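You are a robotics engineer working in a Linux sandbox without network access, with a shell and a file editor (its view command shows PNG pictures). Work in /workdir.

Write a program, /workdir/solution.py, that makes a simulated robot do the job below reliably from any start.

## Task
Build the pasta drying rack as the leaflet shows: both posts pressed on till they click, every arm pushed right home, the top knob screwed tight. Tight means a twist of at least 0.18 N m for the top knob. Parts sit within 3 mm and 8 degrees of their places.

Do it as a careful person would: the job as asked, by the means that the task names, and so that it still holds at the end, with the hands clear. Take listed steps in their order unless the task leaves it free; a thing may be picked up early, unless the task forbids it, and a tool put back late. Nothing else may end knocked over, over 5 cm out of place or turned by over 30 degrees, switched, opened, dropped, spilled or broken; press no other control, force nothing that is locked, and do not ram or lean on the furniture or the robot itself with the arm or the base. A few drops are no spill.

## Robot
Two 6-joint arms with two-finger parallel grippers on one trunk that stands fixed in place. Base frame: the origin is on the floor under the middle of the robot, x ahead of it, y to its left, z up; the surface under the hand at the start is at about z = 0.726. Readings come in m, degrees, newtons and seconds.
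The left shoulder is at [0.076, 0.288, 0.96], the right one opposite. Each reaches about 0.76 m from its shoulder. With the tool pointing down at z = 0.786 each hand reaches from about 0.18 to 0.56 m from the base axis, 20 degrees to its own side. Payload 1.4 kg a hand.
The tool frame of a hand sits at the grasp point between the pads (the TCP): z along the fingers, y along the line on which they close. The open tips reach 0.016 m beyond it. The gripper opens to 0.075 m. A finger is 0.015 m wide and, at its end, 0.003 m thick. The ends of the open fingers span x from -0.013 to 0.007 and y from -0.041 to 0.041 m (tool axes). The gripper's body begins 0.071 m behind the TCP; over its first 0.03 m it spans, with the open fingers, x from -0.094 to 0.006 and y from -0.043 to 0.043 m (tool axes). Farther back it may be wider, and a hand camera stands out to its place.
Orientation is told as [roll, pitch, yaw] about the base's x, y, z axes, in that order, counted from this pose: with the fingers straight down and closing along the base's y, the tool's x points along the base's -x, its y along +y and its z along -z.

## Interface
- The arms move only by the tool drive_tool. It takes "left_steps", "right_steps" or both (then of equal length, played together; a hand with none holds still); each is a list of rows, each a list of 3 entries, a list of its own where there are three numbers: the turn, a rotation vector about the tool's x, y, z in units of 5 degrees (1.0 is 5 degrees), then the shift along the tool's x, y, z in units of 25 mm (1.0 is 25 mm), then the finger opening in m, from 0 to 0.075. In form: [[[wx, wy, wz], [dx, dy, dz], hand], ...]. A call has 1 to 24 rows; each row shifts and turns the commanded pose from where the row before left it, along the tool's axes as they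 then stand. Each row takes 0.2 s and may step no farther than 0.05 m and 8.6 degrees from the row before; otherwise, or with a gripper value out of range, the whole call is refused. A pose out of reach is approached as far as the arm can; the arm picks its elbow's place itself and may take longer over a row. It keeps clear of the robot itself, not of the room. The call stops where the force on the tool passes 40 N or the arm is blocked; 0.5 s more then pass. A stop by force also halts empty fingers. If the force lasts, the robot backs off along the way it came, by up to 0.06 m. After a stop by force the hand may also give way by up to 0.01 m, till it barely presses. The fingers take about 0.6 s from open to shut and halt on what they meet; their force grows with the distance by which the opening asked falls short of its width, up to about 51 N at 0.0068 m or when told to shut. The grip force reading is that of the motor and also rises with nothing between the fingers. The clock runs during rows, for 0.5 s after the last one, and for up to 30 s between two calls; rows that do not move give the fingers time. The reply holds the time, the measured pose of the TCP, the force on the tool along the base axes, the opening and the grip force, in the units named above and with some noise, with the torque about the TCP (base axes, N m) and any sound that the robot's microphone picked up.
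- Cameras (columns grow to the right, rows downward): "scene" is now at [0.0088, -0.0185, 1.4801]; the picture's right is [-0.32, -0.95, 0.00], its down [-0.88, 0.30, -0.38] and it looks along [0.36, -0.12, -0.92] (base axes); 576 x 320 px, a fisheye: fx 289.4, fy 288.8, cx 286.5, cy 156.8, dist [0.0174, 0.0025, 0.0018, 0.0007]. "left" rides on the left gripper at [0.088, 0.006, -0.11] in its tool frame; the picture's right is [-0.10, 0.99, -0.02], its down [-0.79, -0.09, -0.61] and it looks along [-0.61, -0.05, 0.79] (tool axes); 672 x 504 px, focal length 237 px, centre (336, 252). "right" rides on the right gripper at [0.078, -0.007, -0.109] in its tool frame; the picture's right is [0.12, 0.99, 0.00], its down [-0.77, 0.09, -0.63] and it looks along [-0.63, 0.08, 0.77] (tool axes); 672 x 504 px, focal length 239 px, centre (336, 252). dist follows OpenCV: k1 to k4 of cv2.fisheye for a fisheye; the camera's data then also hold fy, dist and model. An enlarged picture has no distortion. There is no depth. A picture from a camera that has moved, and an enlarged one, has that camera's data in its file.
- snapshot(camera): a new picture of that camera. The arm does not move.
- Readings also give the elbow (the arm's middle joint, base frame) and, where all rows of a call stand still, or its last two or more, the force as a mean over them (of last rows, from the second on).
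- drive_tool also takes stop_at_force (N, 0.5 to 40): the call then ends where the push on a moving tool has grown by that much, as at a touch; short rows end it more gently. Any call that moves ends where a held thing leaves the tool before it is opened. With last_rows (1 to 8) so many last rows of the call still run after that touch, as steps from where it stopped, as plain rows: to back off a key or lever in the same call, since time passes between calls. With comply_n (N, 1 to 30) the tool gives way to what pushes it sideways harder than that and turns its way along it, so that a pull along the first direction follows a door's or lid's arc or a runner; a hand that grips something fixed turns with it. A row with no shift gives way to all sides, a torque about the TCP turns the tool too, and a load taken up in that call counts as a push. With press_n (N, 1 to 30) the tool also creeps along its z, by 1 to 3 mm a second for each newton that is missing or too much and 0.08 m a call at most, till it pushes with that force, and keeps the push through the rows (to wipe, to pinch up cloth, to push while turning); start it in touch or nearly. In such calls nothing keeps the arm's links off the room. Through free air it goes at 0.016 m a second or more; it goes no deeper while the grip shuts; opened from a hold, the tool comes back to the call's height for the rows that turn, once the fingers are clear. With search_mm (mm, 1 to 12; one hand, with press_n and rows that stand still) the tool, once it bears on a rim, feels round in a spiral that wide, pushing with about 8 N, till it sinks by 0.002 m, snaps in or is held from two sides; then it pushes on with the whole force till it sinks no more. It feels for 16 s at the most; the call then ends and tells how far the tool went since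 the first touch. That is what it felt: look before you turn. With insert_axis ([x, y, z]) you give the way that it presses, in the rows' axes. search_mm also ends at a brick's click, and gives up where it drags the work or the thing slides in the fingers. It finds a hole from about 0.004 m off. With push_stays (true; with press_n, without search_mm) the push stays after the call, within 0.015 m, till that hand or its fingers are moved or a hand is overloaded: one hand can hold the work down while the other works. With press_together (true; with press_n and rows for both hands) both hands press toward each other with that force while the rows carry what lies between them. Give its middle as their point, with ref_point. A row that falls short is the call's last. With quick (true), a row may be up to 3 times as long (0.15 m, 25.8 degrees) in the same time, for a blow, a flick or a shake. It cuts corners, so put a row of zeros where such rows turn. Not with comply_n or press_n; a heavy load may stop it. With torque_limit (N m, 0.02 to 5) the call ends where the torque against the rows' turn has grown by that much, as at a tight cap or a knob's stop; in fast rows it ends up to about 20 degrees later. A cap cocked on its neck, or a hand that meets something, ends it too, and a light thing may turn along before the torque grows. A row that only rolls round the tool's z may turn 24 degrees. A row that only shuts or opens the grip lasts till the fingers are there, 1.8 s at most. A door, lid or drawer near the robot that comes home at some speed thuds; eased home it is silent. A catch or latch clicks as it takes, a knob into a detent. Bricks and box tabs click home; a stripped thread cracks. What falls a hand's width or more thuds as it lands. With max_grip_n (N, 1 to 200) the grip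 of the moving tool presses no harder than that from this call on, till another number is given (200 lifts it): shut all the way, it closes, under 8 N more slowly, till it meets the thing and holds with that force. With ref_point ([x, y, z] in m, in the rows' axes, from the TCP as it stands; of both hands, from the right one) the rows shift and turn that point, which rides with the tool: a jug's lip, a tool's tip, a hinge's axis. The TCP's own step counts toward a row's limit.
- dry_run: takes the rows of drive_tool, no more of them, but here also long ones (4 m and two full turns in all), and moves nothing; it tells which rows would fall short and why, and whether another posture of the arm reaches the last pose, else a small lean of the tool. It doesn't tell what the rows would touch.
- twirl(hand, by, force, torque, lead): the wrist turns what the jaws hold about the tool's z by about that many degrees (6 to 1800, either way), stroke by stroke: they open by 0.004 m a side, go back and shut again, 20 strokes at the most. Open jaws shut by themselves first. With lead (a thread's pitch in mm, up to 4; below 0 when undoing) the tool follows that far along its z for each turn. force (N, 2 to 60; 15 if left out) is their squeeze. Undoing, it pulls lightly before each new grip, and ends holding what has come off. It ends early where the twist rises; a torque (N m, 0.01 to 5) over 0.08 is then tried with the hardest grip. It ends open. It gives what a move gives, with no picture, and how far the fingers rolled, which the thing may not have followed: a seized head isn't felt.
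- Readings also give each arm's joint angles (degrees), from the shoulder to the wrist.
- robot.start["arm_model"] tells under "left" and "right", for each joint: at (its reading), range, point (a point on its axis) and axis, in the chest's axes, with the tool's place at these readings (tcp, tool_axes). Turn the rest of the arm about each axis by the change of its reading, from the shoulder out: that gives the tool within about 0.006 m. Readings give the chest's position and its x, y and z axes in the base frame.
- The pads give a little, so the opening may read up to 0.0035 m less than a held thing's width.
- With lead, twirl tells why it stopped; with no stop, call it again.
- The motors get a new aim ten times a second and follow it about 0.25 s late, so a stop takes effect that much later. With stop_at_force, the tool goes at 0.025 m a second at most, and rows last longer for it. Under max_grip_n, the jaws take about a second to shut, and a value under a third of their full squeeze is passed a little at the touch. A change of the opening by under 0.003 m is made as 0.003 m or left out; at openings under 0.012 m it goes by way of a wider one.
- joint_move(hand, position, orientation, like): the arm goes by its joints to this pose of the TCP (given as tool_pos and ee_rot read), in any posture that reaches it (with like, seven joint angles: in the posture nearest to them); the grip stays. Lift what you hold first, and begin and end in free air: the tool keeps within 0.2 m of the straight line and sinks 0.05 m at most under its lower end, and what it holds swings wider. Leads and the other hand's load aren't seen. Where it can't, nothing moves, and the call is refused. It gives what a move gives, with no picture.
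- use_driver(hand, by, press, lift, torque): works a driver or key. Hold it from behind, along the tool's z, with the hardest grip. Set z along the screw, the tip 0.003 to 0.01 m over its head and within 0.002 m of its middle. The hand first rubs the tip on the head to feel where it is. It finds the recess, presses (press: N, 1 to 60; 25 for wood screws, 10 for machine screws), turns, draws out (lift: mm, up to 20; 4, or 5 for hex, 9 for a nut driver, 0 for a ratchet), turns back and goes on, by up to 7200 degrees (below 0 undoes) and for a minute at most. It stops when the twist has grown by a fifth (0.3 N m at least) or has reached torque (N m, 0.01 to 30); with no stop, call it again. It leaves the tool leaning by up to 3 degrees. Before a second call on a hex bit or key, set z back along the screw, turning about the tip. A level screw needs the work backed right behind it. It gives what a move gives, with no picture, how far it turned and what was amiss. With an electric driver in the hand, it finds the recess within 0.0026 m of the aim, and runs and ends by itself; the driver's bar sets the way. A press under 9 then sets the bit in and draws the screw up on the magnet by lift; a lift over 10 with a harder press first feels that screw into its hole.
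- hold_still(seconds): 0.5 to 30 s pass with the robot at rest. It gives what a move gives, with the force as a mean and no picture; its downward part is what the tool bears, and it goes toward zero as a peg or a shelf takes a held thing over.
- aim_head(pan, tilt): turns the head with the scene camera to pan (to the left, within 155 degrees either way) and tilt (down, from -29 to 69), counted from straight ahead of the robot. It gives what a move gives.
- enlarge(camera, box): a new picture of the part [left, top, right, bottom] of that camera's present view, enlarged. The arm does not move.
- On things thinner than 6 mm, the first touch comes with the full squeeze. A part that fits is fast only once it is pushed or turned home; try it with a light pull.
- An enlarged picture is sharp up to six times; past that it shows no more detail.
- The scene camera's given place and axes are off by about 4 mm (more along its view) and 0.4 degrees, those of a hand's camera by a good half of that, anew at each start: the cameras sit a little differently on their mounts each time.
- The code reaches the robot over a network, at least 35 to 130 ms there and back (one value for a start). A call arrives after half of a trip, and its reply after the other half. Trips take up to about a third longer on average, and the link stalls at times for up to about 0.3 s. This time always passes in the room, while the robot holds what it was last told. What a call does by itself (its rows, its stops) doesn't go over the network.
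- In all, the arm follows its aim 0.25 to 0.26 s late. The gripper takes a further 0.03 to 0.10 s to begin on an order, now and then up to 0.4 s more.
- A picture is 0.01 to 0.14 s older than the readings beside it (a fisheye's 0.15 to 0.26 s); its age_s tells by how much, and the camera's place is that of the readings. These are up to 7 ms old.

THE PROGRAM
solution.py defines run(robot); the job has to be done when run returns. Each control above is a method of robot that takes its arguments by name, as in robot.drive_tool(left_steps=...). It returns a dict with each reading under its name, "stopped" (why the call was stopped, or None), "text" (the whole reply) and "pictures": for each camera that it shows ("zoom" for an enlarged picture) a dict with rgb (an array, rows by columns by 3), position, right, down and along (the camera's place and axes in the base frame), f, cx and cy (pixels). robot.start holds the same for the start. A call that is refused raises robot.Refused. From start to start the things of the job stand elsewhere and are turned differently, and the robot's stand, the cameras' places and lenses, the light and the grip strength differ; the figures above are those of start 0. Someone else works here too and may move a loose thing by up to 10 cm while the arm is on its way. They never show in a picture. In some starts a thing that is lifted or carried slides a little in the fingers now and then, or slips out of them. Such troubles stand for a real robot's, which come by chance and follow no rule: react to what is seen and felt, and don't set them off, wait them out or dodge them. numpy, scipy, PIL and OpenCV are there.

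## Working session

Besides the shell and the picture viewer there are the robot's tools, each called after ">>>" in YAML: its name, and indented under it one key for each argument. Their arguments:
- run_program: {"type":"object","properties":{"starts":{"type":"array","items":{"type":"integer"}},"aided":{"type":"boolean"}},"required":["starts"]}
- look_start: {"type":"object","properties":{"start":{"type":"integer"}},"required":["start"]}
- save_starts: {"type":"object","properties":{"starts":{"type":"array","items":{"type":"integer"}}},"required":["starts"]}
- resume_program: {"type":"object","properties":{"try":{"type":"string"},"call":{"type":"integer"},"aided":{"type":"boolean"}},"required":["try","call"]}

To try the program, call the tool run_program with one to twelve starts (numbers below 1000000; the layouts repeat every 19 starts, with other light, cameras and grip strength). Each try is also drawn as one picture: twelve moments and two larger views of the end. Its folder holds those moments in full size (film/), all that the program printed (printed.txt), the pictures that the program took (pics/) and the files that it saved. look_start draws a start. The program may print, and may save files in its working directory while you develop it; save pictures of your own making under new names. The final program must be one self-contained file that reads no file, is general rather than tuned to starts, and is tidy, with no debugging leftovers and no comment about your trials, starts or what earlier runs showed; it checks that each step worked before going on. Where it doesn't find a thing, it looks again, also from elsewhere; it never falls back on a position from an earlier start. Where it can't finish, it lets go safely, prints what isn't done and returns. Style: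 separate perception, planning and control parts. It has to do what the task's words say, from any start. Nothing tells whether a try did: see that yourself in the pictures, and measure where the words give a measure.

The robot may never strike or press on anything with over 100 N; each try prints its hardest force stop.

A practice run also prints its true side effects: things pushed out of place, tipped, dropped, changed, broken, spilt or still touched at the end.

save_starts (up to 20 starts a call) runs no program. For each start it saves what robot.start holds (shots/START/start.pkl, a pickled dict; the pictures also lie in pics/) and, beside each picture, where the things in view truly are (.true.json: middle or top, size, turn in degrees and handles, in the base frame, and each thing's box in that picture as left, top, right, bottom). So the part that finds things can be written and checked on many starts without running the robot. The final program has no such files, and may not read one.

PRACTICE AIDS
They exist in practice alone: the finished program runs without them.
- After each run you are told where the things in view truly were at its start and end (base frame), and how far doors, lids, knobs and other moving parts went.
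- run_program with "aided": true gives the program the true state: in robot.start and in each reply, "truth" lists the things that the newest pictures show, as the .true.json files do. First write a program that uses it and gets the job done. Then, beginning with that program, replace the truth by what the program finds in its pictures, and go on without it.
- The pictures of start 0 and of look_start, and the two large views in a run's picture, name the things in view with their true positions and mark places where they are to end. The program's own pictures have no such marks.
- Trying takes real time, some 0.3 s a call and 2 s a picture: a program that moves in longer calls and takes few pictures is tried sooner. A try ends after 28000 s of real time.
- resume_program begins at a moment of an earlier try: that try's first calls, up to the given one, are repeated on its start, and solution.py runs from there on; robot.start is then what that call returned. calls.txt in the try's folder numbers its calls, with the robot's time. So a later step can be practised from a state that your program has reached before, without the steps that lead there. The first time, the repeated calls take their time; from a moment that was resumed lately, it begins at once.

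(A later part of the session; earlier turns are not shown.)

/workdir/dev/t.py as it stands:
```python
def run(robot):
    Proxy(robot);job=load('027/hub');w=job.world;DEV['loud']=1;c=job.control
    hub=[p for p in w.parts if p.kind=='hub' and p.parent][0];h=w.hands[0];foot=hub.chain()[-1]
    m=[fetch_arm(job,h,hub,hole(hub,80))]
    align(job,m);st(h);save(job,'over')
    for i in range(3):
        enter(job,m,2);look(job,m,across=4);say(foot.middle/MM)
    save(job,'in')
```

```bash
cd /workdir && ls src dev && wc -l src/* dev/steps.py dev/t.py && cat src/a_geometry.py src/b_shapes.py
```

```text
dev:
a1.py
base.py
c1.py
c2.py
cal1.pkl
ed.py
f1.py
f2.py
f3.py
g1.py
harness.py
jl.py
k1.py
k2.py
k3.py
k4.py
k5.py
k6.py
ld.py
mk
mock.py
montage.py
mz.py
ortho.py
p1.py
p2.py
parts0.py
refine.py
s0.py
s1.py
s2.py
steps.py
t.py

src:
a_geometry.py
b_shapes.py
c_parts.py
c_world.py
d_vision.py
e_survey.py
f_eyes.py
g_planning.py
h_control.py
i_job.py
  205 src/a_geometry.py
  104 src/b_shapes.py
  145 src/c_parts.py
  136 src/c_world.py
  227 src/d_vision.py
  214 src/e_survey.py
  140 src/f_eyes.py
  178 src/g_planning.py
  170 src/h_control.py
   34 src/i_job.py
   87 dev/steps.py
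    8 dev/t.py
 1648 total
import itertools

import cv2
import numpy as np
from scipy.linalg import block_diag
from scipy.optimize import least_squares
from scipy.spatial import ConvexHull
from scipy.spatial.transform import Rotation

# ======================================================================================
# Geometry: poses are 4 x 4 matrices, lengths are metres, angles are radians
# ======================================================================================

MM = 0.001
DEG = np.pi / 180
X, Y, Z = np.eye(3)
HANDS = ("left", "right")


def unit(v):
    v = np.asarray(v, float)
    return v / (np.linalg.norm(v, axis=-1, keepdims=True) + 1e-12)


def norm(v):
    return np.linalg.norm(v, axis=-1)


def wrap(angle, period=2 * np.pi):
    return (angle + period / 2) % period - period / 2


def heading(v):
    return np.arctan2(v[..., 1], v[..., 0])


def rot_exp(v):
    return cv2.Rodrigues(np.asarray(v, float))[0]


def rot_log(rotation):
    return Rotation.from_matrix(rotation[..., :3, :3]).as_rotvec()


def pose(rotation=np.eye(3), position=(0, 0, 0)):
    T = np.eye(4)
    T[:3, :3], T[:3, 3] = rotation[:3, :3], position
    return T


def shift(*v):
    return pose(position=np.ravel(v))


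def turn(axis, angle):
    """Rotation about coordinate axis 0, 1 or 2; an array of angles gives an array of poses."""
    angle = np.asarray(angle, float)
    T = np.tile(np.eye(4), angle.shape + (1, 1))
    i, j = (axis + 1) % 3, (axis + 2) % 3
    T[..., i, i] = T[..., j, j] = np.cos(angle)
    T[..., j, i] = np.sin(angle)
    T[..., i, j] = -T[..., j, i]
    return T


def inv(T):
    return np.linalg.inv(T)


def place(T, points):
    return np.asarray(points, float) @ T[:3, :3].T + T[:3, 3]


def nudge(step):
    """The pose of a small step: three shifts, then a rotation vector."""
    return pose(rot_exp(step[3:6]), step[:3])


def gap(T):
    """The inverse of nudge."""
    return np.r_[T[:3, 3], rot_log(T)]


def difference(A, B):
    """The shift and the turn that take pose B to pose A, in the axes that both are given in."""
    return np.r_[A[:3, 3] - B[:3, 3], rot_log(A @ inv(B))]


def frame(z_axis, x_hint, position=(0, 0, 0)):
    z = unit(z_axis)
    y = unit(np.cross(z, x_hint))
    return pose(np.c_[np.cross(y, z), y, z], position)


def blend(A, B, t):
    rotation = A[:3, :3] @ rot_exp(t * rot_log(inv(A) @ B))
    return pose(rotation, (1 - t) * A[:3, 3] + t * B[:3, 3])


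def angle_between(a, b):
    return np.arccos(np.clip(unit(a) @ unit(b), -1, 1))


def units(mm, degrees):
    return np.r_[np.broadcast_to(mm, 3) * MM, np.broadcast_to(degrees, 3) * DEG]


def spread(mm, degrees, about=np.eye(4)):
    """The covariance of a pose that is unsure by so much along and round the axes of a frame fixed in it."""
    R = about[:3, :3]
    root = np.block([[R, np.cross(about[:3, 3], R.T).T], [0 * R, R]]) * units(mm, degrees)
    return root @ root.T


class Node:
    """A frame in a tree of poses."""

    def __init__(self, local, parent=None, shape=None):
        self.local, self.parent, self.shape = local, parent, shape

    @property
    def world(self):
        return self.local if self.parent is None else self.parent.world @ self.local

    @world.setter
    def world(self, T):
        self.local = T if self.parent is None else inv(self.parent.world) @ T

    def attach(self, parent):
        T = self.world
        self.parent = parent
        self.world = T

    def chain(self):
        return [self] + (self.parent.chain() if self.parent else [])


class Kinematics:
    """Closed-form kinematics of one arm. All methods also take stacks of poses or joints."""

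    LIMITS = np.array([[-148, 173], [-88, 118], [2, 175], [-88, 88], [2, 178], [-118, 118]]) * DEG
    SHOULDER, UPPER, FORE, WRIST = 0.02, 0.264, (0.245, 0.06), 0.074
    TOOL = turn(1, np.pi / 2) @ shift(0.044, 0, 0.1663)
    MASSES = ((1, (0, 0, 0.13), 1.3), (2, (0.12, 0, 0.05), 0.9), (3, (0.05, 0, 0.02), 0.45), (6, (-0.035, 0, -0.1), 0.9))

    def __init__(self, hand, chest):
        self.sign = 1 if hand == "right" else -1
        self.base = np.add(chest, (0.06, -0.3 * self.sign, 0))

    def links(self, q):
        """The frames of the six joints and of the tool."""
        q, s = np.moveaxis(np.asarray(q, float), -1, 0), self.sign
        steps = [shift(self.base) @ turn(2, s * q[0]),
                 shift(self.SHOULDER, 0, 0) @ turn(1, q[1]),
                 shift(0, 0, self.UPPER) @ turn(1, q[2] - np.pi / 2),
                 shift(self.FORE[0], 0, self.FORE[1]) @ turn(1, q[3]),
                 shift(self.WRIST, 0, 0) @ turn(2, -s * (q[4] - np.pi / 2)),
                 turn(0, s * q[5]), self.TOOL]
        return list(itertools.accumulate(steps, np.matmul))

    def forward(self, q):
        return self.links(q)[-1]

    def inverse(self, T):
        """Joint angles for a tool pose, nan where it is beyond the arm's length."""
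        W = T @ inv(self.TOOL)
        w = W[..., :3, 3] - self.base
        swing = heading(w)
        M = turn(2, -swing) @ W
        pitch = np.arctan2(-M[..., 2, 0], M[..., 0, 0])
        yaw = np.arcsin(np.clip(M[..., 1, 0], -1, 1))
        roll = np.arctan2(-M[..., 1, 2], M[..., 1, 1])
        out = norm(w[..., :2]) - self.SHOULDER - self.WRIST * np.cos(pitch)
        up = w[..., 2] + self.WRIST * np.sin(pitch)
        a, b, c = self.UPPER, np.hypot(*self.FORE), np.hypot(out, up)
        with np.errstate(invalid="ignore"):
            lift = np.arctan2(out, up) - np.arccos((a * a + c * c - b * b) / (2 * a * c))
            bend = np.arccos((c * c - a * a - b * b) / (2 * a * b)) + np.arctan2(self.FORE[1], self.FORE[0])
        s = self.sign
        return np.stack([s * swing, lift, bend, pitch - lift - bend + np.pi / 2, np.pi / 2 - s * yaw, s * roll], -1)

    def jacobian(self, q, point=None):
        """How the tool, or a point that rides with it, shifts and turns with each joint."""
        frames, s = self.links(q), self.sign
        axes = np.array([k * F[:3, i] for F, i, k in zip(frames, (2, 1, 1, 1, 2, 0), (s, 1, 1, 1, -s, s))])
        levers = (frames[-1][:3, 3] if point is None else point) - np.array([F[:3, 3] for F in frames[:6]])
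        return np.r_[np.cross(axes, levers).T, axes.T]

    def weight(self, q):
        """The torque that the arm's own weight puts on each joint."""
        frames = self.links(q)
        return sum(-9.81 * mass * self.jacobian(q, place(frames[link], at))[2] * (np.arange(6) <= link)
                   for link, at, mass in self.MASSES)

    def margin(self, q):
        """How far the joints are from their ends and from a stretched elbow; below 0 is out of reach."""
        room = np.minimum(q - self.LIMITS[:, 0], self.LIMITS[:, 1] - q) - np.array([0, 0, 22, 0, 8, 0]) * DEG
        return np.nan_to_num(room.min(-1), nan=-1.0)


def read_pose(reply, hand):
    rotation = Rotation.from_euler("xyz", reply[hand + "_ee_rot"], degrees=True).as_matrix()
    return pose(rotation @ np.diag([-1.0, 1.0, -1.0]), reply[hand + "_tool_pos"])


# ======================================================================================
# Models: the shapes of the kit's parts and of the hands
# ======================================================================================


class Shape:
    """A rigid body as convex pieces (which hide things) and the edges that a camera can see on it.

    An edge sample is a row of: point, tangent, the normals of its two faces, weight as a crease.
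    """

    def __init__(self, pale=False, slack=-0.3 * MM):
        self.pale, self.slack = pale, slack
        self.pieces, self.cones = [], []
        self.centre, self.radius = np.zeros(3), 0.0
        self.edges = np.zeros((0, 13))
        self.corners, self.balls = np.zeros((0, 3)), np.zeros((0, 4))

    def add_piece(self, corners):
        planes = ConvexHull(corners).equations
        self.pieces.append(planes[np.unique(planes.round(5) + 0.0, axis=0, return_index=True)[1]])
        self.corners = np.r_[self.corners, corners]
        self.centre = (self.corners.min(0) + self.corners.max(0)) / 2
        self.radius = norm(self.corners - self.centre).max()

    def add_edges(self, points, tangents, first, second, weight):
        columns = np.broadcast_arrays(points, unit(tangents), unit(first), unit(second))
        self.edges = np.r_[self.edges, np.c_[np.hstack(columns), np.full(len(points), weight)]]

    def add_line(self, a, b, first, second, weight, spacing=1.5 * MM):
        count = max(2, int(norm(b - a) / spacing))
        self.add_edges(a + np.outer((np.arange(count) + 0.5) / count, b - a), b - a, first, second, weight)

    @staticmethod
    def ring(radius, phase=None):
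        """Points and outward normals of a circle, or of a hexagon with a flat that faces the angle phase."""
        count = 6 * int(np.clip(radius / (1.5 * MM), 4, 30))
        angle = (np.arange(count) + 0.5) * 2 * np.pi / count - np.pi / 6
        flat = angle if phase is None else angle - wrap(angle, np.pi / 3)
        outward = lambda a: turn(2, a + (phase or 0))[:, :3, 0]
        return outward(angle) * (radius / np.cos(angle - flat))[:, None], outward(flat)

    def add_mark(self, T, radius, phase=None, weight=1.0):
        """The rim of a hole or an inlay in the face whose normal is the z axis of T."""
        points, outward = self.ring(radius, phase)
        self.add_edges(place(T, points), np.cross(Z, outward) @ T[:3, :3].T, T[:3, 2], T[:3, 2], weight)

    def add_turned(self, profile, phase=None, ends=(True, True)):
        """A round or six-sided solid about z. The profile lists (z, radius, weight as a crease)."""
        slopes = [(0, -1)] + [(b[0] - a[0], a[1] - b[1]) for a, b in zip(profile, profile[1:])] + [(0, 1)]
        for i, (z, radius, weight) in enumerate(profile):
            if (i > 0 or ends[0]) and (i < len(profile) - 1 or ends[1]):
                points, outward = self.ring(radius, phase)
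                below, above = (outward * s[0] + Z * s[1] for s in slopes[i:i + 2])
                self.add_edges(points + z * Z, np.cross(Z, outward), below, above, weight)
        sides = 16 if phase is None else 6
        spokes = turn(2, (np.arange(sides) + 0.5) * 2 * np.pi / sides + (phase or 0))[:, :3, 0]
        if phase is not None:
            spokes = spokes / np.cos(np.pi / 6)
        for (z0, r0, _), (z1, r1, _) in zip(profile, profile[1:]):
            low, high = spokes * r0 + z0 * Z, spokes * r1 + z1 * Z
            if z1 - z0 > 1.3 * MM:
                self.add_piece(np.r_[low, high])
                if phase is None:
                    self.cones.append((z0, r0, z1, r1))
                else:
                    for k in range(6):
                        self.add_line(low[k], high[k], spokes[k] + spokes[k - 1], spokes[k] + spokes[(k + 1) % 6], 1.0)

    def outline(self, eye):
        """Edge samples that face the eye: points, tangents, outward normals (0 on a crease) and weights."""
        points, tangents, first, second = (self.edges[:, i:i + 3] for i in (0, 3, 6, 9))
        sight = unit(eye - points)
        a, b = (first * sight).sum(1), (second * sight).sum(1)
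        contour = (a > 0) != (b > 0)
        weight = np.where(contour, 1.0, self.edges[:, 12] * (np.minimum(a, b) > 0.12))
        rows = [np.c_[points, tangents, (first + second) * contour[:, None], weight][weight > 0]]
        for z0, r0, z1, r1 in self.cones:
            cosine = (r0 + (r1 - r0) * (eye[2] - z0) / (z1 - z0)) / (norm(eye[:2]) + 1e-9)
            if abs(cosine) < 1:
                count = int(np.clip((z1 - z0) / (1.5 * MM), 1, 50))
                t = (np.arange(count)[:, None] + 0.5) / count
                for out in turn(2, heading(eye) + np.arccos(cosine) * np.array([-1, 1]))[:, :3, 0]:
                    along = out * (r1 - r0) + Z * (z1 - z0)
                    rows.append(np.c_[out * r0 + Z * z0 + t * along, np.tile(np.r_[unit(along), out, 1], (count, 1))])
        rows = np.vstack(rows)
        return rows[:, 0:3], rows[:, 3:6], rows[:, 6:9], rows[:, 9]

    def hides(self, eye, points, margin):
        """Which points lie behind or within this body when it is grown by the margin."""
        hidden = np.zeros(len(points), bool)
        if norm(np.cross(unit(points - eye), self.centre - eye)).min() > self.radius + margin:
            return hidden
        for planes in self.pieces:
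            at_eye = planes[:, :3] @ eye + planes[:, 3] - margin
            if at_eye.max() < 0:
                continue
            slope = (points - eye) @ planes[:, :3].T + 1e-12
            t = -at_eye / slope
            enter = np.where(slope < 0, t, 0).max(1)
            hidden |= enter < np.where(slope > 0, t, 1).min(1).clip(max=1)
        return hidden
```

```bash
cd /workdir && cat src/c_parts.py src/c_world.py
```

```text
def box(x, y, z):
    return np.array(list(itertools.product(x, y, z)), float) * MM


def prism(axis, centre, radius, span):
    """The corners of an eight-sided stand-in for a cylinder along a coordinate axis; lengths in mm."""
    spokes = turn(axis, (np.arange(8) + 0.5) * np.pi / 4)[:, :3, (axis + 1) % 3] * radius * 1.08
    return np.vstack([spokes + centre + np.eye(3)[axis] * end for end in span]) * MM


def beads(start, end, radius):
    """A row of overlapping balls, each as x, y, z and radius."""
    count = 1 + int(np.ceil(norm(np.subtract(end, start)) / (1.2 * radius)))
    return np.c_[np.linspace(start, end, count), np.full(count, radius)]


def wreath(reach, z, radius, count):
    return np.c_[turn(2, (np.arange(count) + 0.5) * 2 * np.pi / count)[:, :3, 0] * reach + z * Z, np.full(count, radius)]


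def place_balls(T, balls):
    return np.c_[place(T, balls[:, :3]), balls[:, 3]]


class Kit:
    """The rack's parts. Each stands on its origin with z up; sizes are in mm of a kit of scale 1."""

    COUNT = {"foot": 1, "long post": 1, "hub": 2, "arm": 12, "short post": 1, "knob": 1}
    HEIGHT = {"foot": 31.9, "long post": 180, "hub": 24.3, "arm": 140.6, "short post": 72, "knob": 29}
    HEX, HUB_FLAT, HOLE_HEIGHT, HOLE_SLOPE, HOLE_DEPTH = 7.5, 26.25, 14.35, 10 * DEG, 15
    SEATS = {("long post", "foot"): (17.2, 0), ("hub", "long post"): (142.3, 0), ("short post", "long post"): (166.6, 0),
             ("hub", "short post"): (37, 30), ("knob", "short post"): (61.3, 0)}
    ENTRY = {"long post": 14.7, "hub": 37.7, "arm": HOLE_DEPTH, "short post": 13.4, "knob": 10.7}
    MASS = {"foot": 0.19, "long post": 0.05, "hub": 0.035, "arm": 0.009, "short post": 0.015, "knob": 0.01}
    BOARD, BOARD_THICK = (149.3, 385.7), 9

    def __init__(self, scale):
        self.resize(scale)

    def resize(self, scale):
        self.mm = scale * MM
        self.shapes = {kind: Shape(pale=kind not in ("foot", "hub")) for kind in self.COUNT}
        foot, post, hub, arm, stub, knob = self.shapes.values()
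        six, flat = self.HEX, self.HUB_FLAT

        self._turned(foot, [(0.4, 75, 0), (11.1, 75, 0.3), (16, 67.85, 1)])
        self._turned(foot, [(16, 22.2, 0), (31.3, 20.6, 0.5), (31.9, 19.9, 0.5)], None, (False, True))
        foot.add_mark(shift(31.9 * self.mm * Z), six * self.mm, 0, 2.0)
        foot.balls = np.r_[wreath(66, 8.5, 9, 30), wreath(50, 8.5, 9, 18), wreath(32, 8.5, 9, 12), wreath(12, 22, 10, 8)]

        self._turned(post, [(0, six - 1.1, 0.5), (1.1, six, 0.5), (14.7, six, 0)], 0, (True, False))
        self._turned(post, [(14.7, 12, 0.5), (15.7, 13, 0.5), (141.3, 13, 0.5), (142.3, 12, 0.5)])
        self._turned(post, [(142.3, six, 0), (178.9, six, 0.5), (180, six - 1.1, 0.5)], 0, (False, True))
        post.balls = np.r_[beads(8 * Z, 8 * Z, 8.5), beads(25 * Z, 132 * Z, 13), beads(150 * Z, 172 * Z, 8.5)]

        self._turned(hub, [(0, flat - 0.8, 0.5), (0.8, flat, 0.5), (23.5, flat, 0.5), (24.3, flat - 0.8, 0.5)], 0)
        for radius, phase in ((17.5, None), (20.75, None), (six, 0)):
            hub.add_mark(shift(24.3 * self.mm * Z), radius * self.mm, phase)
        hub.add_mark(turn(0, np.pi), six * self.mm, 0)
        for k in range(6):
            hub.add_mark(self.mouth(k) @ turn(1, self.HOLE_SLOPE), 6 * self.mm)
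        hub.balls = np.r_[wreath(18, 12, 12.5, 6), beads(12 * Z, 12 * Z, 12.5)]

        self._turned(arm, [(0, 4.7, 0.3), (0.8, 5.5, 0.3), (139.8, 5.5, 0.3), (140.6, 4.7, 0.3)])
        arm.balls = beads(4 * Z, 136.6 * Z, 5.8)

        self._turned(stub, [(0, 12, 0.5), (1, 13, 0.5), (36, 13, 0.5), (37, 12, 0.5)])
        self._turned(stub, [(37, six, 0), (59.2, six, 0.5), (60.3, six - 1.1, 0.5)], np.pi / 6, (False, True))
        self._turned(stub, [(60.3, 3, 0), (72, 3, 0)], None, (False, True))
        stub.add_mark(turn(0, np.pi), six * self.mm, 0)
        stub.balls = np.r_[beads(11 * Z, 26 * Z, 13), beads(44 * Z, 53 * Z, 8.5), beads(64 * Z, 68 * Z, 4)]

        self._turned(knob, [(0, 12.1, 0.5), (6.75, 12.1, 0), (11, 15, 0), (21, 15, 0), (27, 10.25, 0), (29, 6, 0)])
        knob.balls = beads(15 * Z, 15 * Z, 15)

        board = self.shapes["board"] = Shape()
        (a, b), gaps = self.BOARD, (-1, 1)
        board.add_piece(box((-a, a), (-b, b), (-self.BOARD_THICK, 0)) * scale)
        for i in gaps:
            board.add_line(*(np.array([i * a, j * (b - 15), 0]) * self.mm for j in gaps), Z, Z, 1.0, 8 * MM)
            board.add_line(*(np.array([j * (a - 15), i * b, 0]) * self.mm for j in gaps), Z, Z, 1.0, 4 * MM)
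        rails = [beads((x, i * 142, 7), (x, i * 352, 7), 7.5) for x in (23, -71) for i in gaps]
        board.balls = np.vstack(rails + [(x, i * 49, 6, 7) for x in (76, 106) for i in gaps])
        for shape in self.shapes.values():
            shape.balls = shape.balls * self.mm

    def _turned(self, shape, profile, phase=None, ends=(True, True)):
        shape.add_turned([(z * self.mm, r * self.mm, weight) for z, r, weight in profile], phase, ends)

    def seats(self, kind, under):
        """The poses that a part may have when it is home on the part under it."""
        if kind == "arm":
            return [self.mouth(k) @ shift(-self.HOLE_DEPTH * self.mm * Z) for k in range(6)]
        height, phase = self.SEATS[kind, under]
        return [shift(height * self.mm * Z) @ turn(2, (phase + 60 * k) * DEG) for k in range(6)]

    def mouth(self, k):
        """The mouth of a hub's k-th hole, with z pointing out along the hole."""
        at = np.array([self.HUB_FLAT, 0, self.HOLE_HEIGHT]) * self.mm
        return turn(2, k * np.pi / 3) @ shift(at) @ turn(1, np.pi / 2 - self.HOLE_SLOPE)


class Part(Node):
    """A part of the kit. Its parent is None while it lies loose, else the hand or the part that carries it."""

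    def __init__(self, kind, kit, T):
        self.kind, self.kit, self.local, self.parent = kind, kit, T, None

    @property
    def shape(self):
        return self.kit.shapes[self.kind]

    @property
    def middle(self):
        return place(self.world, self.shape.centre)

    @property
    def corners(self):
        return place(self.world, self.shape.corners)

    @property
    def balls(self):
        return place_balls(self.world, self.shape.balls)

    def level_spread(self, across, up, tilt, yaw):
        """The covariance of its pose, told along and round the room's axes."""
        return spread((across, across, up), (tilt, tilt, yaw), inv(self.world) @ shift(self.middle))


class Leaflet(Node):
    """The card that stands behind the board, as a slab that leans back from its lower edge."""

    WIDTH, HEIGHT, LEAN = 0.4, 0.3, 20 * DEG

    def __init__(self, T):
        super().__init__(T, None, Shape())
        up = self.HEIGHT * np.array([np.sin(self.LEAN), 0, np.cos(self.LEAN)])
        feet = [np.array([0.02, y, 0]) for y in np.linspace(-self.WIDTH / 2, self.WIDTH / 2, 17)]
        self.shape.balls = np.vstack([beads(foot, foot + up, 0.022) for foot in feet])

    def covers(self, point):
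        x, y = place(inv(self.world), point)[:2]
        return x > 0.01 and abs(y) < self.WIDTH / 2 + 0.3 * x


def camera_pose(data):
    rotation = Rotation.from_matrix(np.c_[data["right"], data["down"], data["along"]])
    return pose(rotation.as_matrix(), data["position"])


def solid(pieces, rods, slack):
    """A piece of the robot: convex pieces, and rods (two ends and a radius, in mm) that stand in for them."""
    shape = Shape(slack=slack * MM)
    for corners in pieces:
        shape.add_piece(corners)
    shape.balls = np.vstack([beads(*rod) for rod in rods]) * MM
    return shape


def finger_shape(side):
    sections = [box(x, (0, side * thick), [z]) for z, x, thick in
                ((16, (-6, 7), 3), (-15, (-28, 9), 8), (-38, (-45, 10), 17), (-71, (-94, 13), 28))]
    sections[-1] = np.r_[sections[-1], box((-93, 12), (0, side * 28), [-57])]
    rods = [((0, side * 3, 10), (3, side * 6, -20), 6), ((-10, side * 3, 0), (-30, side * 5, -30), 6),
            ((0, side * 10, -35), (-35, side * 10, -45), 11), ((0, side * 14, -62), (-80, side * 14, -64), 14)]
    return solid([np.r_[a, b] for a, b in zip(sections, sections[1:])], rods, 1.5)


class Hand:
    """What is known of one arm: its joints and their errors, its camera, its shape and what it holds."""

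    OPEN = 0.075

    def __init__(self, name, start):
        self.name, self.side = name, 1 if name == "left" else -1
        self.kinematics = Kinematics(name, start["chest position"])
        self.zero = np.zeros(6)
        self.stiction = np.tile([1.6, 1.2, 1.0, 1.15, 1.1, 1.2], (2, 1))
        self.held, self.opening, self.aim = None, self.OPEN, None
        palm = solid([box((-94, 13), (-45, 45), (-92, -60)), box((-90, -60), (-20, 20), (-115, -90)),
                      prism(2, (-44, 0, 0), 30, (-200, -90)), box((-20, 80), (-6, 6), (-133, -121))],
                     [((-5, y, -78), (-76, y, -78), 19) for y in (-27, 0, 27)] + [((-44, 0, -100), (-44, 0, -170), 34)], 4)
        self.wrist = Node(np.eye(4))
        self.tool = Node(np.eye(4), self.wrist, palm)
        self.mount = inv(read_pose(start, name)) @ camera_pose(start["pictures"][name])
        housing = solid([box((-15, 15), (-15, 15), (-36, -2))], [((0, 0, -18), (0, 0, -18), 22)], 1)
        self.camera = Node(self.mount, self.tool, housing)
        self.fingers = [Node(np.eye(4), self.tool, finger_shape(side)) for side in (1, -1)]
        self.limbs = [Node(np.eye(4), None, shape) for shape in (
            solid([prism(2, (0, 0, 0), 45, (0, 305))], [((0, 0, 40), (0, 0, 264), 48)], 8),
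            solid([box((-40, 275), (-38, 38), (25, 92))], [((0, 0, 40), (245, 0, 60), 42)], 8),
            solid([prism(2, (74, 0, 0), 33, (-45, 80)), box((0, 74), (-38, 38), (-30, 60))], [((74, 0, -15), (74, 0, 50), 36)], 8))]
        self.update(start)

    def update(self, reply):
        self.reading = read_pose(reply, self.name)
        rounded, grain = np.delete(reply[self.name + "_joint angles"], 2) * DEG, units(0.1, 0.1)
        slopes = np.r_[self.kinematics.jacobian(rounded) / grain[:, None], np.eye(6) / grain[3]]
        misses = np.r_[difference(self.reading, self.kinematics.forward(rounded)) / grain, np.zeros(6)]
        self.joints = rounded + np.linalg.lstsq(slopes, misses, rcond=None)[0]
        self.width = reply[self.name + "_width"]
        self.force = np.array(reply.get(self.name + "_mean force", reply[self.name + "_force"]))
        frames = self.links(self.joints)
        self.wrist.local = frames[-1]
        for limb, T in zip(self.limbs, frames[1:]):
            limb.local = T
        for finger, side in zip(self.fingers, (1, -1)):
            finger.local = shift(side * self.width / 2 * Y)

    def links(self, joints):
        return self.kinematics.links(joints + self.zero)

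    def pose_at(self, joints):
        """Where the tool truly is at these joint readings."""
        return self.links(joints)[-1] @ self.tool.local

    def solve(self, T):
        """The joint readings at which the tool truly has this pose."""
        return self.kinematics.inverse(T @ inv(self.tool.local)) - self.zero

    def ease(self, T):
        return self.kinematics.margin(self.solve(T))

    @property
    def bodies(self):
        return [self.tool, self.camera, *self.fingers, *self.limbs]


class World:
    """Everything that is known about the robot and the work."""

    def __init__(self, start):
        self.hands = [Hand(name, start) for name in HANDS]
        self.head = Node(camera_pose(start["pictures"]["scene"]))
        self.scene = Node(np.eye(4), self.head)
        self.plate = Node(shift(start["chest position"]), None, solid(
            [box((-100, 157), (-410, 410), (-90, -70))], [((145, -400, -80), (145, 400, -80), 14)], 6))
        self.kit = Kit(1.0)
        self.board = Part("board", self.kit, shift(0.73 * Z))
        self.leaflet = None
        self.parts = []

    @property
    def top(self):
        return self.board.local[2, 3]

    @property
    def table(self):
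        return self.top - Kit.BOARD_THICK * self.kit.mm

    def ground(self, points):
        """The height of the board or of the table under these points."""
        inside = np.abs(place(inv(self.board.world), points)[..., :2]) < np.array(Kit.BOARD) * self.kit.mm
        return self.table + (self.top - self.table) * inside.all(-1)

    def arm_height(self, point):
        """How high the axis of a drying arm lies here, on the rails or beside them."""
        x, y = place(inv(self.board.world), point)[:2] / self.kit.mm
        return 14 if 137 < abs(y) < 357 and abs(x + 24) < 47 else 5.5

    def plausible(self, point):
        """Whether a loose part may be seen at this point of the table."""
        near = np.abs(place(inv(self.board.world), point)[:2]) < np.array(Kit.BOARD) * self.kit.mm + 0.25
        back = inv(self.plate.world)
        hidden = self.plate.shape.hides(place(back, self.scene.world[:3, 3]), place(back, [point]), 0)[0]
        return near.all() and not hidden and not (self.leaflet and self.leaflet.covers(point))

    def bodies(self):
        return self.parts + [self.plate] + [body for hand in self.hands for body in hand.bodies]

    def loose(self, kind):
        return [part for part in self.parts if part.kind == kind and part.parent is None]

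    def carried(self, node):
        """The parts that move with this node."""
        return [part for part in self.parts if node in part.chain()]

    def other(self, hand):
        return self.hands[hand is self.hands[0]]
```

```bash
cd /workdir && cat src/d_vision.py src/f_eyes.py
```

```text
# ======================================================================================
# Perception: fitting the edges of modelled bodies to pictures
# ======================================================================================


class Picture:
    """An undistorted picture with its camera."""

    def __init__(self, data, camera):
        self.rgb, self.camera = data["rgb"], camera
        self.f, self.centre = data["f"], np.array([data["cx"], data["cy"]]) - 0.5
        self.size = np.array(self.rgb.shape[1::-1])
        self.blockers, self._levels = [], {}

    def project(self, points):
        local = place(inv(self.camera.world), points)
        return self.f * local[..., :2] / np.maximum(local[..., 2:], 1e-4) + self.centre

    def rays(self, pixels):
        plane = (np.asarray(pixels, float) - self.centre) / self.f
        return unit(np.concatenate([plane, np.ones_like(plane[..., :1])], -1) @ self.camera.world[:3, :3].T)

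    def at_height(self, pixels, z):
        eye, rays = self.camera.world[:3, 3], self.rays(pixels)
        return eye + rays * (z - eye[2]) / rays[..., 2:]

    def shows(self, pixels, border=3):
        return ((pixels > border) & (pixels < self.size - border)).all(-1)

    def sample(self, blur, pixels):
        if blur not in self._levels:
            self._levels[blur] = cv2.GaussianBlur(self.rgb.astype(np.float32), (0, 0), blur)
        maps = np.asarray(pixels, np.float32).reshape(len(pixels), -1, 2)
        values = cv2.remap(self._levels[blur], maps, None, cv2.INTER_LINEAR, borderMode=cv2.BORDER_REPLICATE)
        return values.reshape(np.shape(pixels)[:-1] + (3,))


def tone(rgb):
    """Brightness and two colour differences, logarithmic so that shade doesn't matter."""
    return np.log(rgb + 25) @ np.float32([[1 / 3, 1, -0.5], [1 / 3, 0, 1], [1 / 3, -1, -0.5]])


class Trace:
    """The edge samples of one body that one picture should show."""

    def __init__(self, picture, body, blockers, most=260):
        self.picture, self.body = picture, body
        eye, T = picture.camera.world[:3, 3], body.world
        points, tangents, outward, weight = body.shape.outline(place(inv(T), eye))
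        world = place(T, points)
        keep = np.flatnonzero(picture.shows(picture.project(world)))
        for other in [*blockers, *picture.blockers]:
            if len(keep):
                back = inv(other.world)
                margin = other.shape.slack if other is not body else -0.3 * MM
                keep = keep[~other.shape.hides(place(back, eye), place(back, world[keep]), margin)]
        self.seen = len(keep)
        if len(keep) > most:
            keep = keep[np.linspace(0, len(keep) - 1, most).astype(int)]
        self.points, self.weight = points[keep], weight[keep]
        self.pixels = self.project()
        along = unit(picture.project(place(T, self.points + 1e-4 * tangents[keep])) - self.pixels)
        outside = picture.project(place(T, self.points + 1e-4 * outward[keep])) - self.pixels
        self.normal = along[:, ::-1] * (1, -1)
        self.normal[(self.normal * outside).sum(1) < 0] *= -1
        self.contour = norm(outward[keep]) > 0
        self.per_mm = picture.f * MM / np.median(norm(world[keep] - eye)) if len(keep) else 1.0

    def __len__(self):
        return len(self.points)

    def project(self):
        return self.picture.project(place(self.body.world, self.points))

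    def strength(self, before, after, inside):
        """How much a step of colour looks like this body's edge, from 0 to 1."""
        step = np.square(after - before).sum(-1)
        value = 0.6 * step / (step + 0.035 ** 2) + 0.4 * step / (step + 0.2 ** 2)
        if self.body.shape.pale:
            value = value * np.clip((inside[..., 1] - 0.02) / 0.15, 0.15, 1)
        return value

    def shift_scores(self, shifts, stride):
        """The summed edge strength under the samples for each shift of them all in the picture."""
        blur = 1.0 if stride < 2 else 2.0 if stride < 4 else 3.5
        some = slice(None, None, 1 + len(self) // 130)
        at, normal = self.pixels[some, None] + shifts, self.normal[some, None] * 1.5 * blur
        before, after = (tone(self.picture.sample(blur, at + k * normal)) for k in (-1, 1))
        return self.weight[some] @ self.strength(before, after, before) * some.step

    def search(self, reach, offset=(0, 0)):
        """Finds the strongest few edges along each sample's normal, within reach pixels."""
        blur = 1.0 if reach < 9 else 1.5
        steps = np.arange(-int(reach) - 4, int(reach) + 5)
        self.anchor = self.pixels + offset
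        line = self.anchor[:, None] + self.normal[:, None] * steps[:, None]
        side = self.normal[:, None, ::-1] * (1, -1) * min(2.0, 0.5 * self.per_mm)
        rgb = sum(self.picture.sample(blur, line + k * side) for k in (-1, 0, 1)) / 3
        colour = tone(rgb)
        slope, wide = norm(colour[:, 4:-2] - colour[:, 2:-4]), norm(colour[:, 8:] - colour[:, :-8]) / 4
        value = self.strength(colour[:, 2:-6], colour[:, 6:-2], colour[:, 1:-7])
        value *= (slope[:, 1:-1] >= slope[:, :-2]) & (slope[:, 1:-1] > slope[:, 2:]) & self.picture.shows(line[:, 4:-4])
        value *= np.clip(2 * (slope[:, 1:-1] / (wide + 1e-6) - 1), 0.1, 1)
        step = rgb[:, 6:-2] - rgb[:, 2:-6]
        bulge = rgb[:, 3:-5] + rgb[:, 4:-4] + rgb[:, 5:-3] - 1.5 * (rgb[:, 6:-2] + rgb[:, 2:-6])
        exact = steps[4:-4] - np.clip(1.5 * (bulge * step).sum(-1) / (np.square(step).sum(-1) + 1e-6), -1.2, 1.2)
        best = np.argsort(-value, 1)[:, :4]
        self.values = np.take_along_axis(value, best, 1)
        self.offsets = np.where(self.values > 0, np.take_along_axis(exact, best, 1), 0)

    def match(self, tolerance, at=None):
        """For each sample: how far off the likeliest edge lies, in pixels, and how far it is to be trusted."""
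        now = ((self.project() - self.anchor) * self.normal).sum(1, keepdims=True)
        trust = self.values / (1 + ((self.offsets - (now if at is None else at)) / tolerance) ** 2) ** 2
        pick = trust.argmax(1)[:, None]
        return np.take_along_axis(self.offsets - now, pick, 1)[:, 0], np.take_along_axis(trust, pick, 1)[:, 0]

    def jacobian(self, free):
        """How the samples move along their normals when the free nodes are nudged."""
        camera, points = self.picture.camera.world, place(self.body.world, self.points)
        local = place(inv(camera), points)
        slope = np.c_[self.normal, -(self.normal * local[:, :2]).sum(1) / local[:, 2]]
        slope = (slope * self.picture.f / local[:, 2:]) @ camera[:3, :3].T
        J = np.zeros((len(self), 6 * len(free)))
        for i, node in enumerate(free):
            sign = (node in self.body.chain()) - (node in self.picture.camera.chain())
            if sign:
                T = node.world
                J[:, 6 * i:6 * i + 6] = sign * np.c_[slope @ T[:3, :3], np.cross(points - T[:3, 3], slope) @ T[:3, :3]]
        return J


class Fit:
    """Moves the free nodes until the bodies' edges lie on the edges in the pictures.

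    free gives each such node the covariance of its present pose.
    """

    def __init__(self, pictures, bodies, free, blockers=()):
        self.pictures, self.bodies = pictures, bodies
        self.blockers = list(dict.fromkeys([*bodies, *blockers]))
        nodes = [n for end in [*bodies, *(p.camera for p in pictures)] for n in end.chain()]
        self.free = [n for n in free if n in nodes]
        self.priors = [n.local for n in self.free]
        self.covariance = block_diag(*(free[n] + 1e-12 * np.eye(6) for n in self.free))
        self.stiffness = self.information = inv(self.covariance)
        self.traces = []

    def _trace(self):
        traces = (Trace(p, b, self.blockers) for p in self.pictures for b in self.bodies)
        self.traces = [t for t in traces if len(t) > 3]

    def _mover(self, trace):
        """The nearest free node that moves this body in its picture."""
        body, camera = trace.body.chain(), trace.picture.camera.chain()
        return next((n for n in body + camera if n in self.free and (n in body) != (n in camera)), None)

    def _capture(self):
        """Slides each group of bodies over each picture, as far as the priors allow, to where it fits best."""
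        groups = {}
        for trace in self.traces:
            groups.setdefault((trace.picture, self._mover(trace)), []).append(trace)
        for traces in groups.values():
            J = np.vstack([t.jacobian(self.free) for t in traces])
            sigma = np.sqrt(np.percentile((J @ self.covariance * J).sum(1), 80)) + 0.5
            stride = float(np.clip(0.9 * traces[0].per_mm, max(1.5, sigma / 8), max(6, sigma / 8)))
            axis = np.arange(-np.ceil(2.5 * sigma / stride), np.ceil(2.5 * sigma / stride) + 1) * stride
            shifts = np.stack(np.meshgrid(axis, axis), -1).reshape(-1, 2)
            shifts = shifts[norm(shifts) <= axis[-1]]
            score = sum(t.shift_scores(shifts, stride) for t in traces) / sum(t.weight.sum() for t in traces)
            best = shifts[np.argmax(score - 0.012 * np.square(norm(shifts) / sigma))]
            for trace in traces:
                trace.search(np.clip(4 * trace.per_mm, 5, 24), best)

    def strain(self):
        return np.concatenate([gap(inv(prior) @ n.local) for prior, n in zip(self.priors, self.free)])

    def _step(self, tolerance_mm, at=None):
        self.information = self.stiffness.copy()
        pull = -self.stiffness @ self.strain()
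        for trace in self.traces:
            tolerance = np.hypot(tolerance_mm * trace.per_mm, 1.2)
            miss, trust = trace.match(tolerance, at)
            J = trace.jacobian(self.free)
            weighted = J.T * (trust * trace.weight / tolerance ** 2)
            self.information += weighted @ J
            pull += weighted @ miss
        for node, step in zip(self.free, np.linalg.solve(self.information, pull).reshape(-1, 6)):
            node.local = node.local @ nudge(step)

    def run(self, capture=True, tolerances=(1.5, 0.7, 0.3)):
        if capture:
            self._trace()
            self._capture()
            for at in (0, None, None):
                self._step(2.5, at)
        for tolerance in tolerances:
            self._trace()
            for trace in self.traces:
                trace.search(np.clip(2.5 * tolerance * trace.per_mm, 3, 20))
            for _ in range(4):
                self._step(tolerance)
        return self

    def undo(self):
        for node, prior in zip(self.free, self.priors):
            node.local = prior

    def support(self, bodies=None, picture=None, tolerance=0.5):
        """The share of the expected edges that was found, and how many samples were expected."""
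        found = total = 0.0
        for trace in self.traces:
            if (bodies is None or trace.body in bodies) and picture in (None, trace.picture):
                trust = trace.match(tolerance * np.hypot(trace.per_mm, 4.0))[1]
                found += np.minimum(trust / 0.5, 1) @ trace.weight
                total += trace.weight.sum()
        return found / max(total, 1), total

    def doubt(self, a, b, point):
        """The largest standard deviation of a point of body a as seen from body b."""
        J = np.zeros((3, 6 * len(self.free)))
        for i, node in enumerate(self.free):
            T, sign = node.world, (node in a.chain()) - (b is not None and node in b.chain())
            J[:, 6 * i:6 * i + 6] = sign * np.c_[T[:3, :3], np.cross(T[:3, :3].T, point - T[:3, 3]).T]
        return np.sqrt(np.linalg.eigvalsh(J @ np.linalg.solve(self.information, J.T))[-1])


# ======================================================================================
# Perception: taking pictures and keeping the world up to date
# ======================================================================================


class Eyes:
    """Takes pictures and corrects the world's poses by them."""

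    PLAY = spread(1.8, 0.5) + spread(0, (0.4, 0.4, 0.6), shift(-0.044, 0, -0.17))

    def __init__(self, link, world):
        self.link, self.world = link, world
        self.lenses = {name: (data["f"], np.array([data["cx"], data["cy"]]), np.array(data["rgb"].shape[1::-1]))
                       for name, data in link.start["pictures"].items()}

    def _enlarge(self, name, camera, middle, size):
        whole = self.lenses[name][2]
        size = np.minimum(size, whole)
        corner = np.clip(middle - size / 2, 0, whole - size)
        reply = self.link.call("enlarge", camera=name, box=[int(v) for v in (*corner, *(corner + size))])
        data = reply["pictures"]["zoom"]
        if name == "scene":
            self.world.head.local = camera_pose(data)
        return Picture(data, camera)

    def shoot(self, hand, points, border=10 * MM):
        """A picture of these points from a hand's camera, or from the head if hand is None."""
        name, camera = (hand.name, hand.camera) if hand else ("scene", self.world.scene)
        f, centre, whole = self.lenses[name]
        local = place(inv(camera.world), points)
        plane = local[:, :2] / np.maximum(local[:, 2:], 0.01)
        pixels = np.clip(centre + f * (plane if hand else unit(plane) * np.arctan(norm(plane))[:, None]), 0, whole)
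        aspect = np.array([1, 0.75 if hand else 1])
        wide = ((np.ptp(pixels, axis=0) + 2 * border * f / np.median(norm(local))) / aspect).max()
        return self._enlarge(name, camera, (pixels.min(0) + pixels.max(0)) / 2, max(wide, whole[0] / 6) * aspect)

    def tiles(self):
        """Six enlarged pictures from the head that cover the table in front of the robot."""
        f, centre, _ = self.lenses["scene"]
        return [self._enlarge("scene", self.world.scene, centre + f * np.array([u, v]), np.full(2, 0.47 * f))
                for u in (-0.43, 0, 0.43) for v in (-0.12, 0.19)]

    def first_survey(self):
        """Finds the board, the leaflet and the parts. Returns the pictures, or None if the work isn't seen."""
        world, pictures = self.world, self.tiles()
        world.parts = []
        seen = PlanView(pictures, world.top).board()
        if seen is None:
            return None
        world.kit.resize(seen[1] / (2 * Kit.BOARD[1] * MM))
        world.board.local = seen[0] @ shift(-Kit.BOARD[0] * world.kit.mm * X)
        survey = Survey(world, pictures)
        edge = survey.leaflet()
        world.leaflet = None if edge is None else Leaflet(edge)
        scale = survey.gauge()
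        if scale is None:
            return None
        world.kit.resize(scale)
        Fit(pictures, [world.board], {world.board: spread((6, 6, 0), (0, 0, 1))}, world.bodies()).run()
        self.complete(survey)
        return pictures

    def missing(self):
        counts = {kind: count - sum(p.kind == kind for p in self.world.parts) for kind, count in Kit.COUNT.items()}
        return {kind: count for kind, count in counts.items() if count}

    def complete(self, survey):
        for kind in ("foot", "long post", "arm", "hub", "knob", "short post"):
            if kind in self.missing():
                self.world.parts += survey.find(kind, self.missing()[kind])

    def sight(self, hand, first):
        """Finds where a hand's camera is from the parts that it sees. Returns the picture and the joints."""
        world = self.world
        whole = self.lenses[hand.name][2]
        picture = self._enlarge(hand.name, hand.camera, whole * (0.5, 0.42), whole * 0.55)
        bodies, start, axis, results = world.parts + [world.board], hand.tool.local, shift(-0.044 * X), []
        for roll in (0, 2.5, -2.5, 5, -5, 7.5, -7.5)[:7 if first else 3]:
            hand.tool.local = start @ axis @ turn(2, roll * DEG) @ inv(axis)
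            Fit([picture], bodies, {hand.tool: spread(5, 2.5 if first else 1.2)}, world.bodies()).run(tolerances=(3,))
            fit = Fit([picture], bodies, {hand.tool: spread(4, 1)}, world.bodies()).run()
            results.append((fit.support()[0], hand.tool.local))
            if results[-1][0] > 0.8:
                break
        share, best = max(results, key=lambda result: result[0])
        hand.tool.local = best if share > 0.6 else start
        picture.camera = Node(hand.camera.world)
        picture.blockers = [Node(body.world, None, body.shape) for body in hand.bodies]
        return (picture, hand.joints) if share > 0.6 else None

    def calibrate(self, tiles, sights):
        """Finds the errors of the joints and the cameras, and the true size and place of the work.

        First all pictures are brought to agree with each other, then with the joints' readings.
        """
        world = self.world
        things = world.parts + [world.board]
        views = [(hand, *view) for hand in sights for view in sights[hand]]
        free = {part: loose_spread(part) / 4 for part in world.parts}
        free.update({picture.camera: spread(4, 1) for _, picture, _ in views})
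        free.update({world.scene: spread(6, 0.5), world.board: spread((2, 2, 0.2), (0.02, 0.02, 0.3))})
        Fit(tiles + [view[1] for view in views], things, free, [world.plate]).run(False, (1.0, 0.5, 0.3))

        def moved(T, x):
            lever = T[:3, 3] - centre
            return shift(centre + x[:3]) @ turn(2, x[3]) @ pose(T, lever * (1 + x[4]))

        def misfit(x):
            errors = dict(zip(world.hands, x[5:].reshape(2, 2, 6)))
            rows = [gap(inv(world.head.world) @ moved(world.scene.world, x)) / units(4.5, 0.4)]
            for hand, picture, joints in views:
                camera = hand.kinematics.forward(joints + errors[hand][0]) @ hand.camera.local @ nudge(errors[hand][1])
                rows.append(gap(inv(camera) @ moved(picture.camera.world, x)) / units(1.2, 0.3))
            for zero, mount in errors.values():
                rows += [zero / DEG / (0.7, 0.7, 0.7, 1.5, 1.5, 4), mount / units(2, 0.25)]
            return np.concatenate(rows)

        centre = world.board.middle
        result = least_squares(misfit, np.zeros(29), x_scale=0.01, loss="cauchy", f_scale=3)
        x = result.x
        world.kit.resize(world.kit.mm / MM * (1 + x[4]))
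        for node in things + [world.scene] + [world.leaflet] * (world.leaflet is not None):
            node.world = moved(node.world, x)
        for hand, (zero, mount) in zip(world.hands, x[5:].reshape(2, 2, 6)):
            hand.zero, hand.camera.local, hand.tool.local = zero, hand.camera.local @ nudge(mount), np.eye(4)
            hand.update(self.link.reply)
        return result

    def watch(self, cameras, points, bodies, free, border=10 * MM):
        """Looks at these points with some cameras (a hand, or None for the head) and fits the bodies."""
        pictures = [self.shoot(camera, points, border) for camera in cameras]
        free = {**{hand.tool: self.PLAY for hand in self.world.hands}, **free}
        return Fit(pictures, bodies, free, self.world.bodies()).run()

    def phase(self, fit, part):
        """Finds how a part with six-sided ends is turned about its own axis."""
        unsure = lambda _: spread(0.4, (0.2, 0.2, 6))
        return best_fit(fit.pictures, part, spun(part.world @ turn(2, -np.pi / 6), 6), unsure, self.world.bodies(), False)
```

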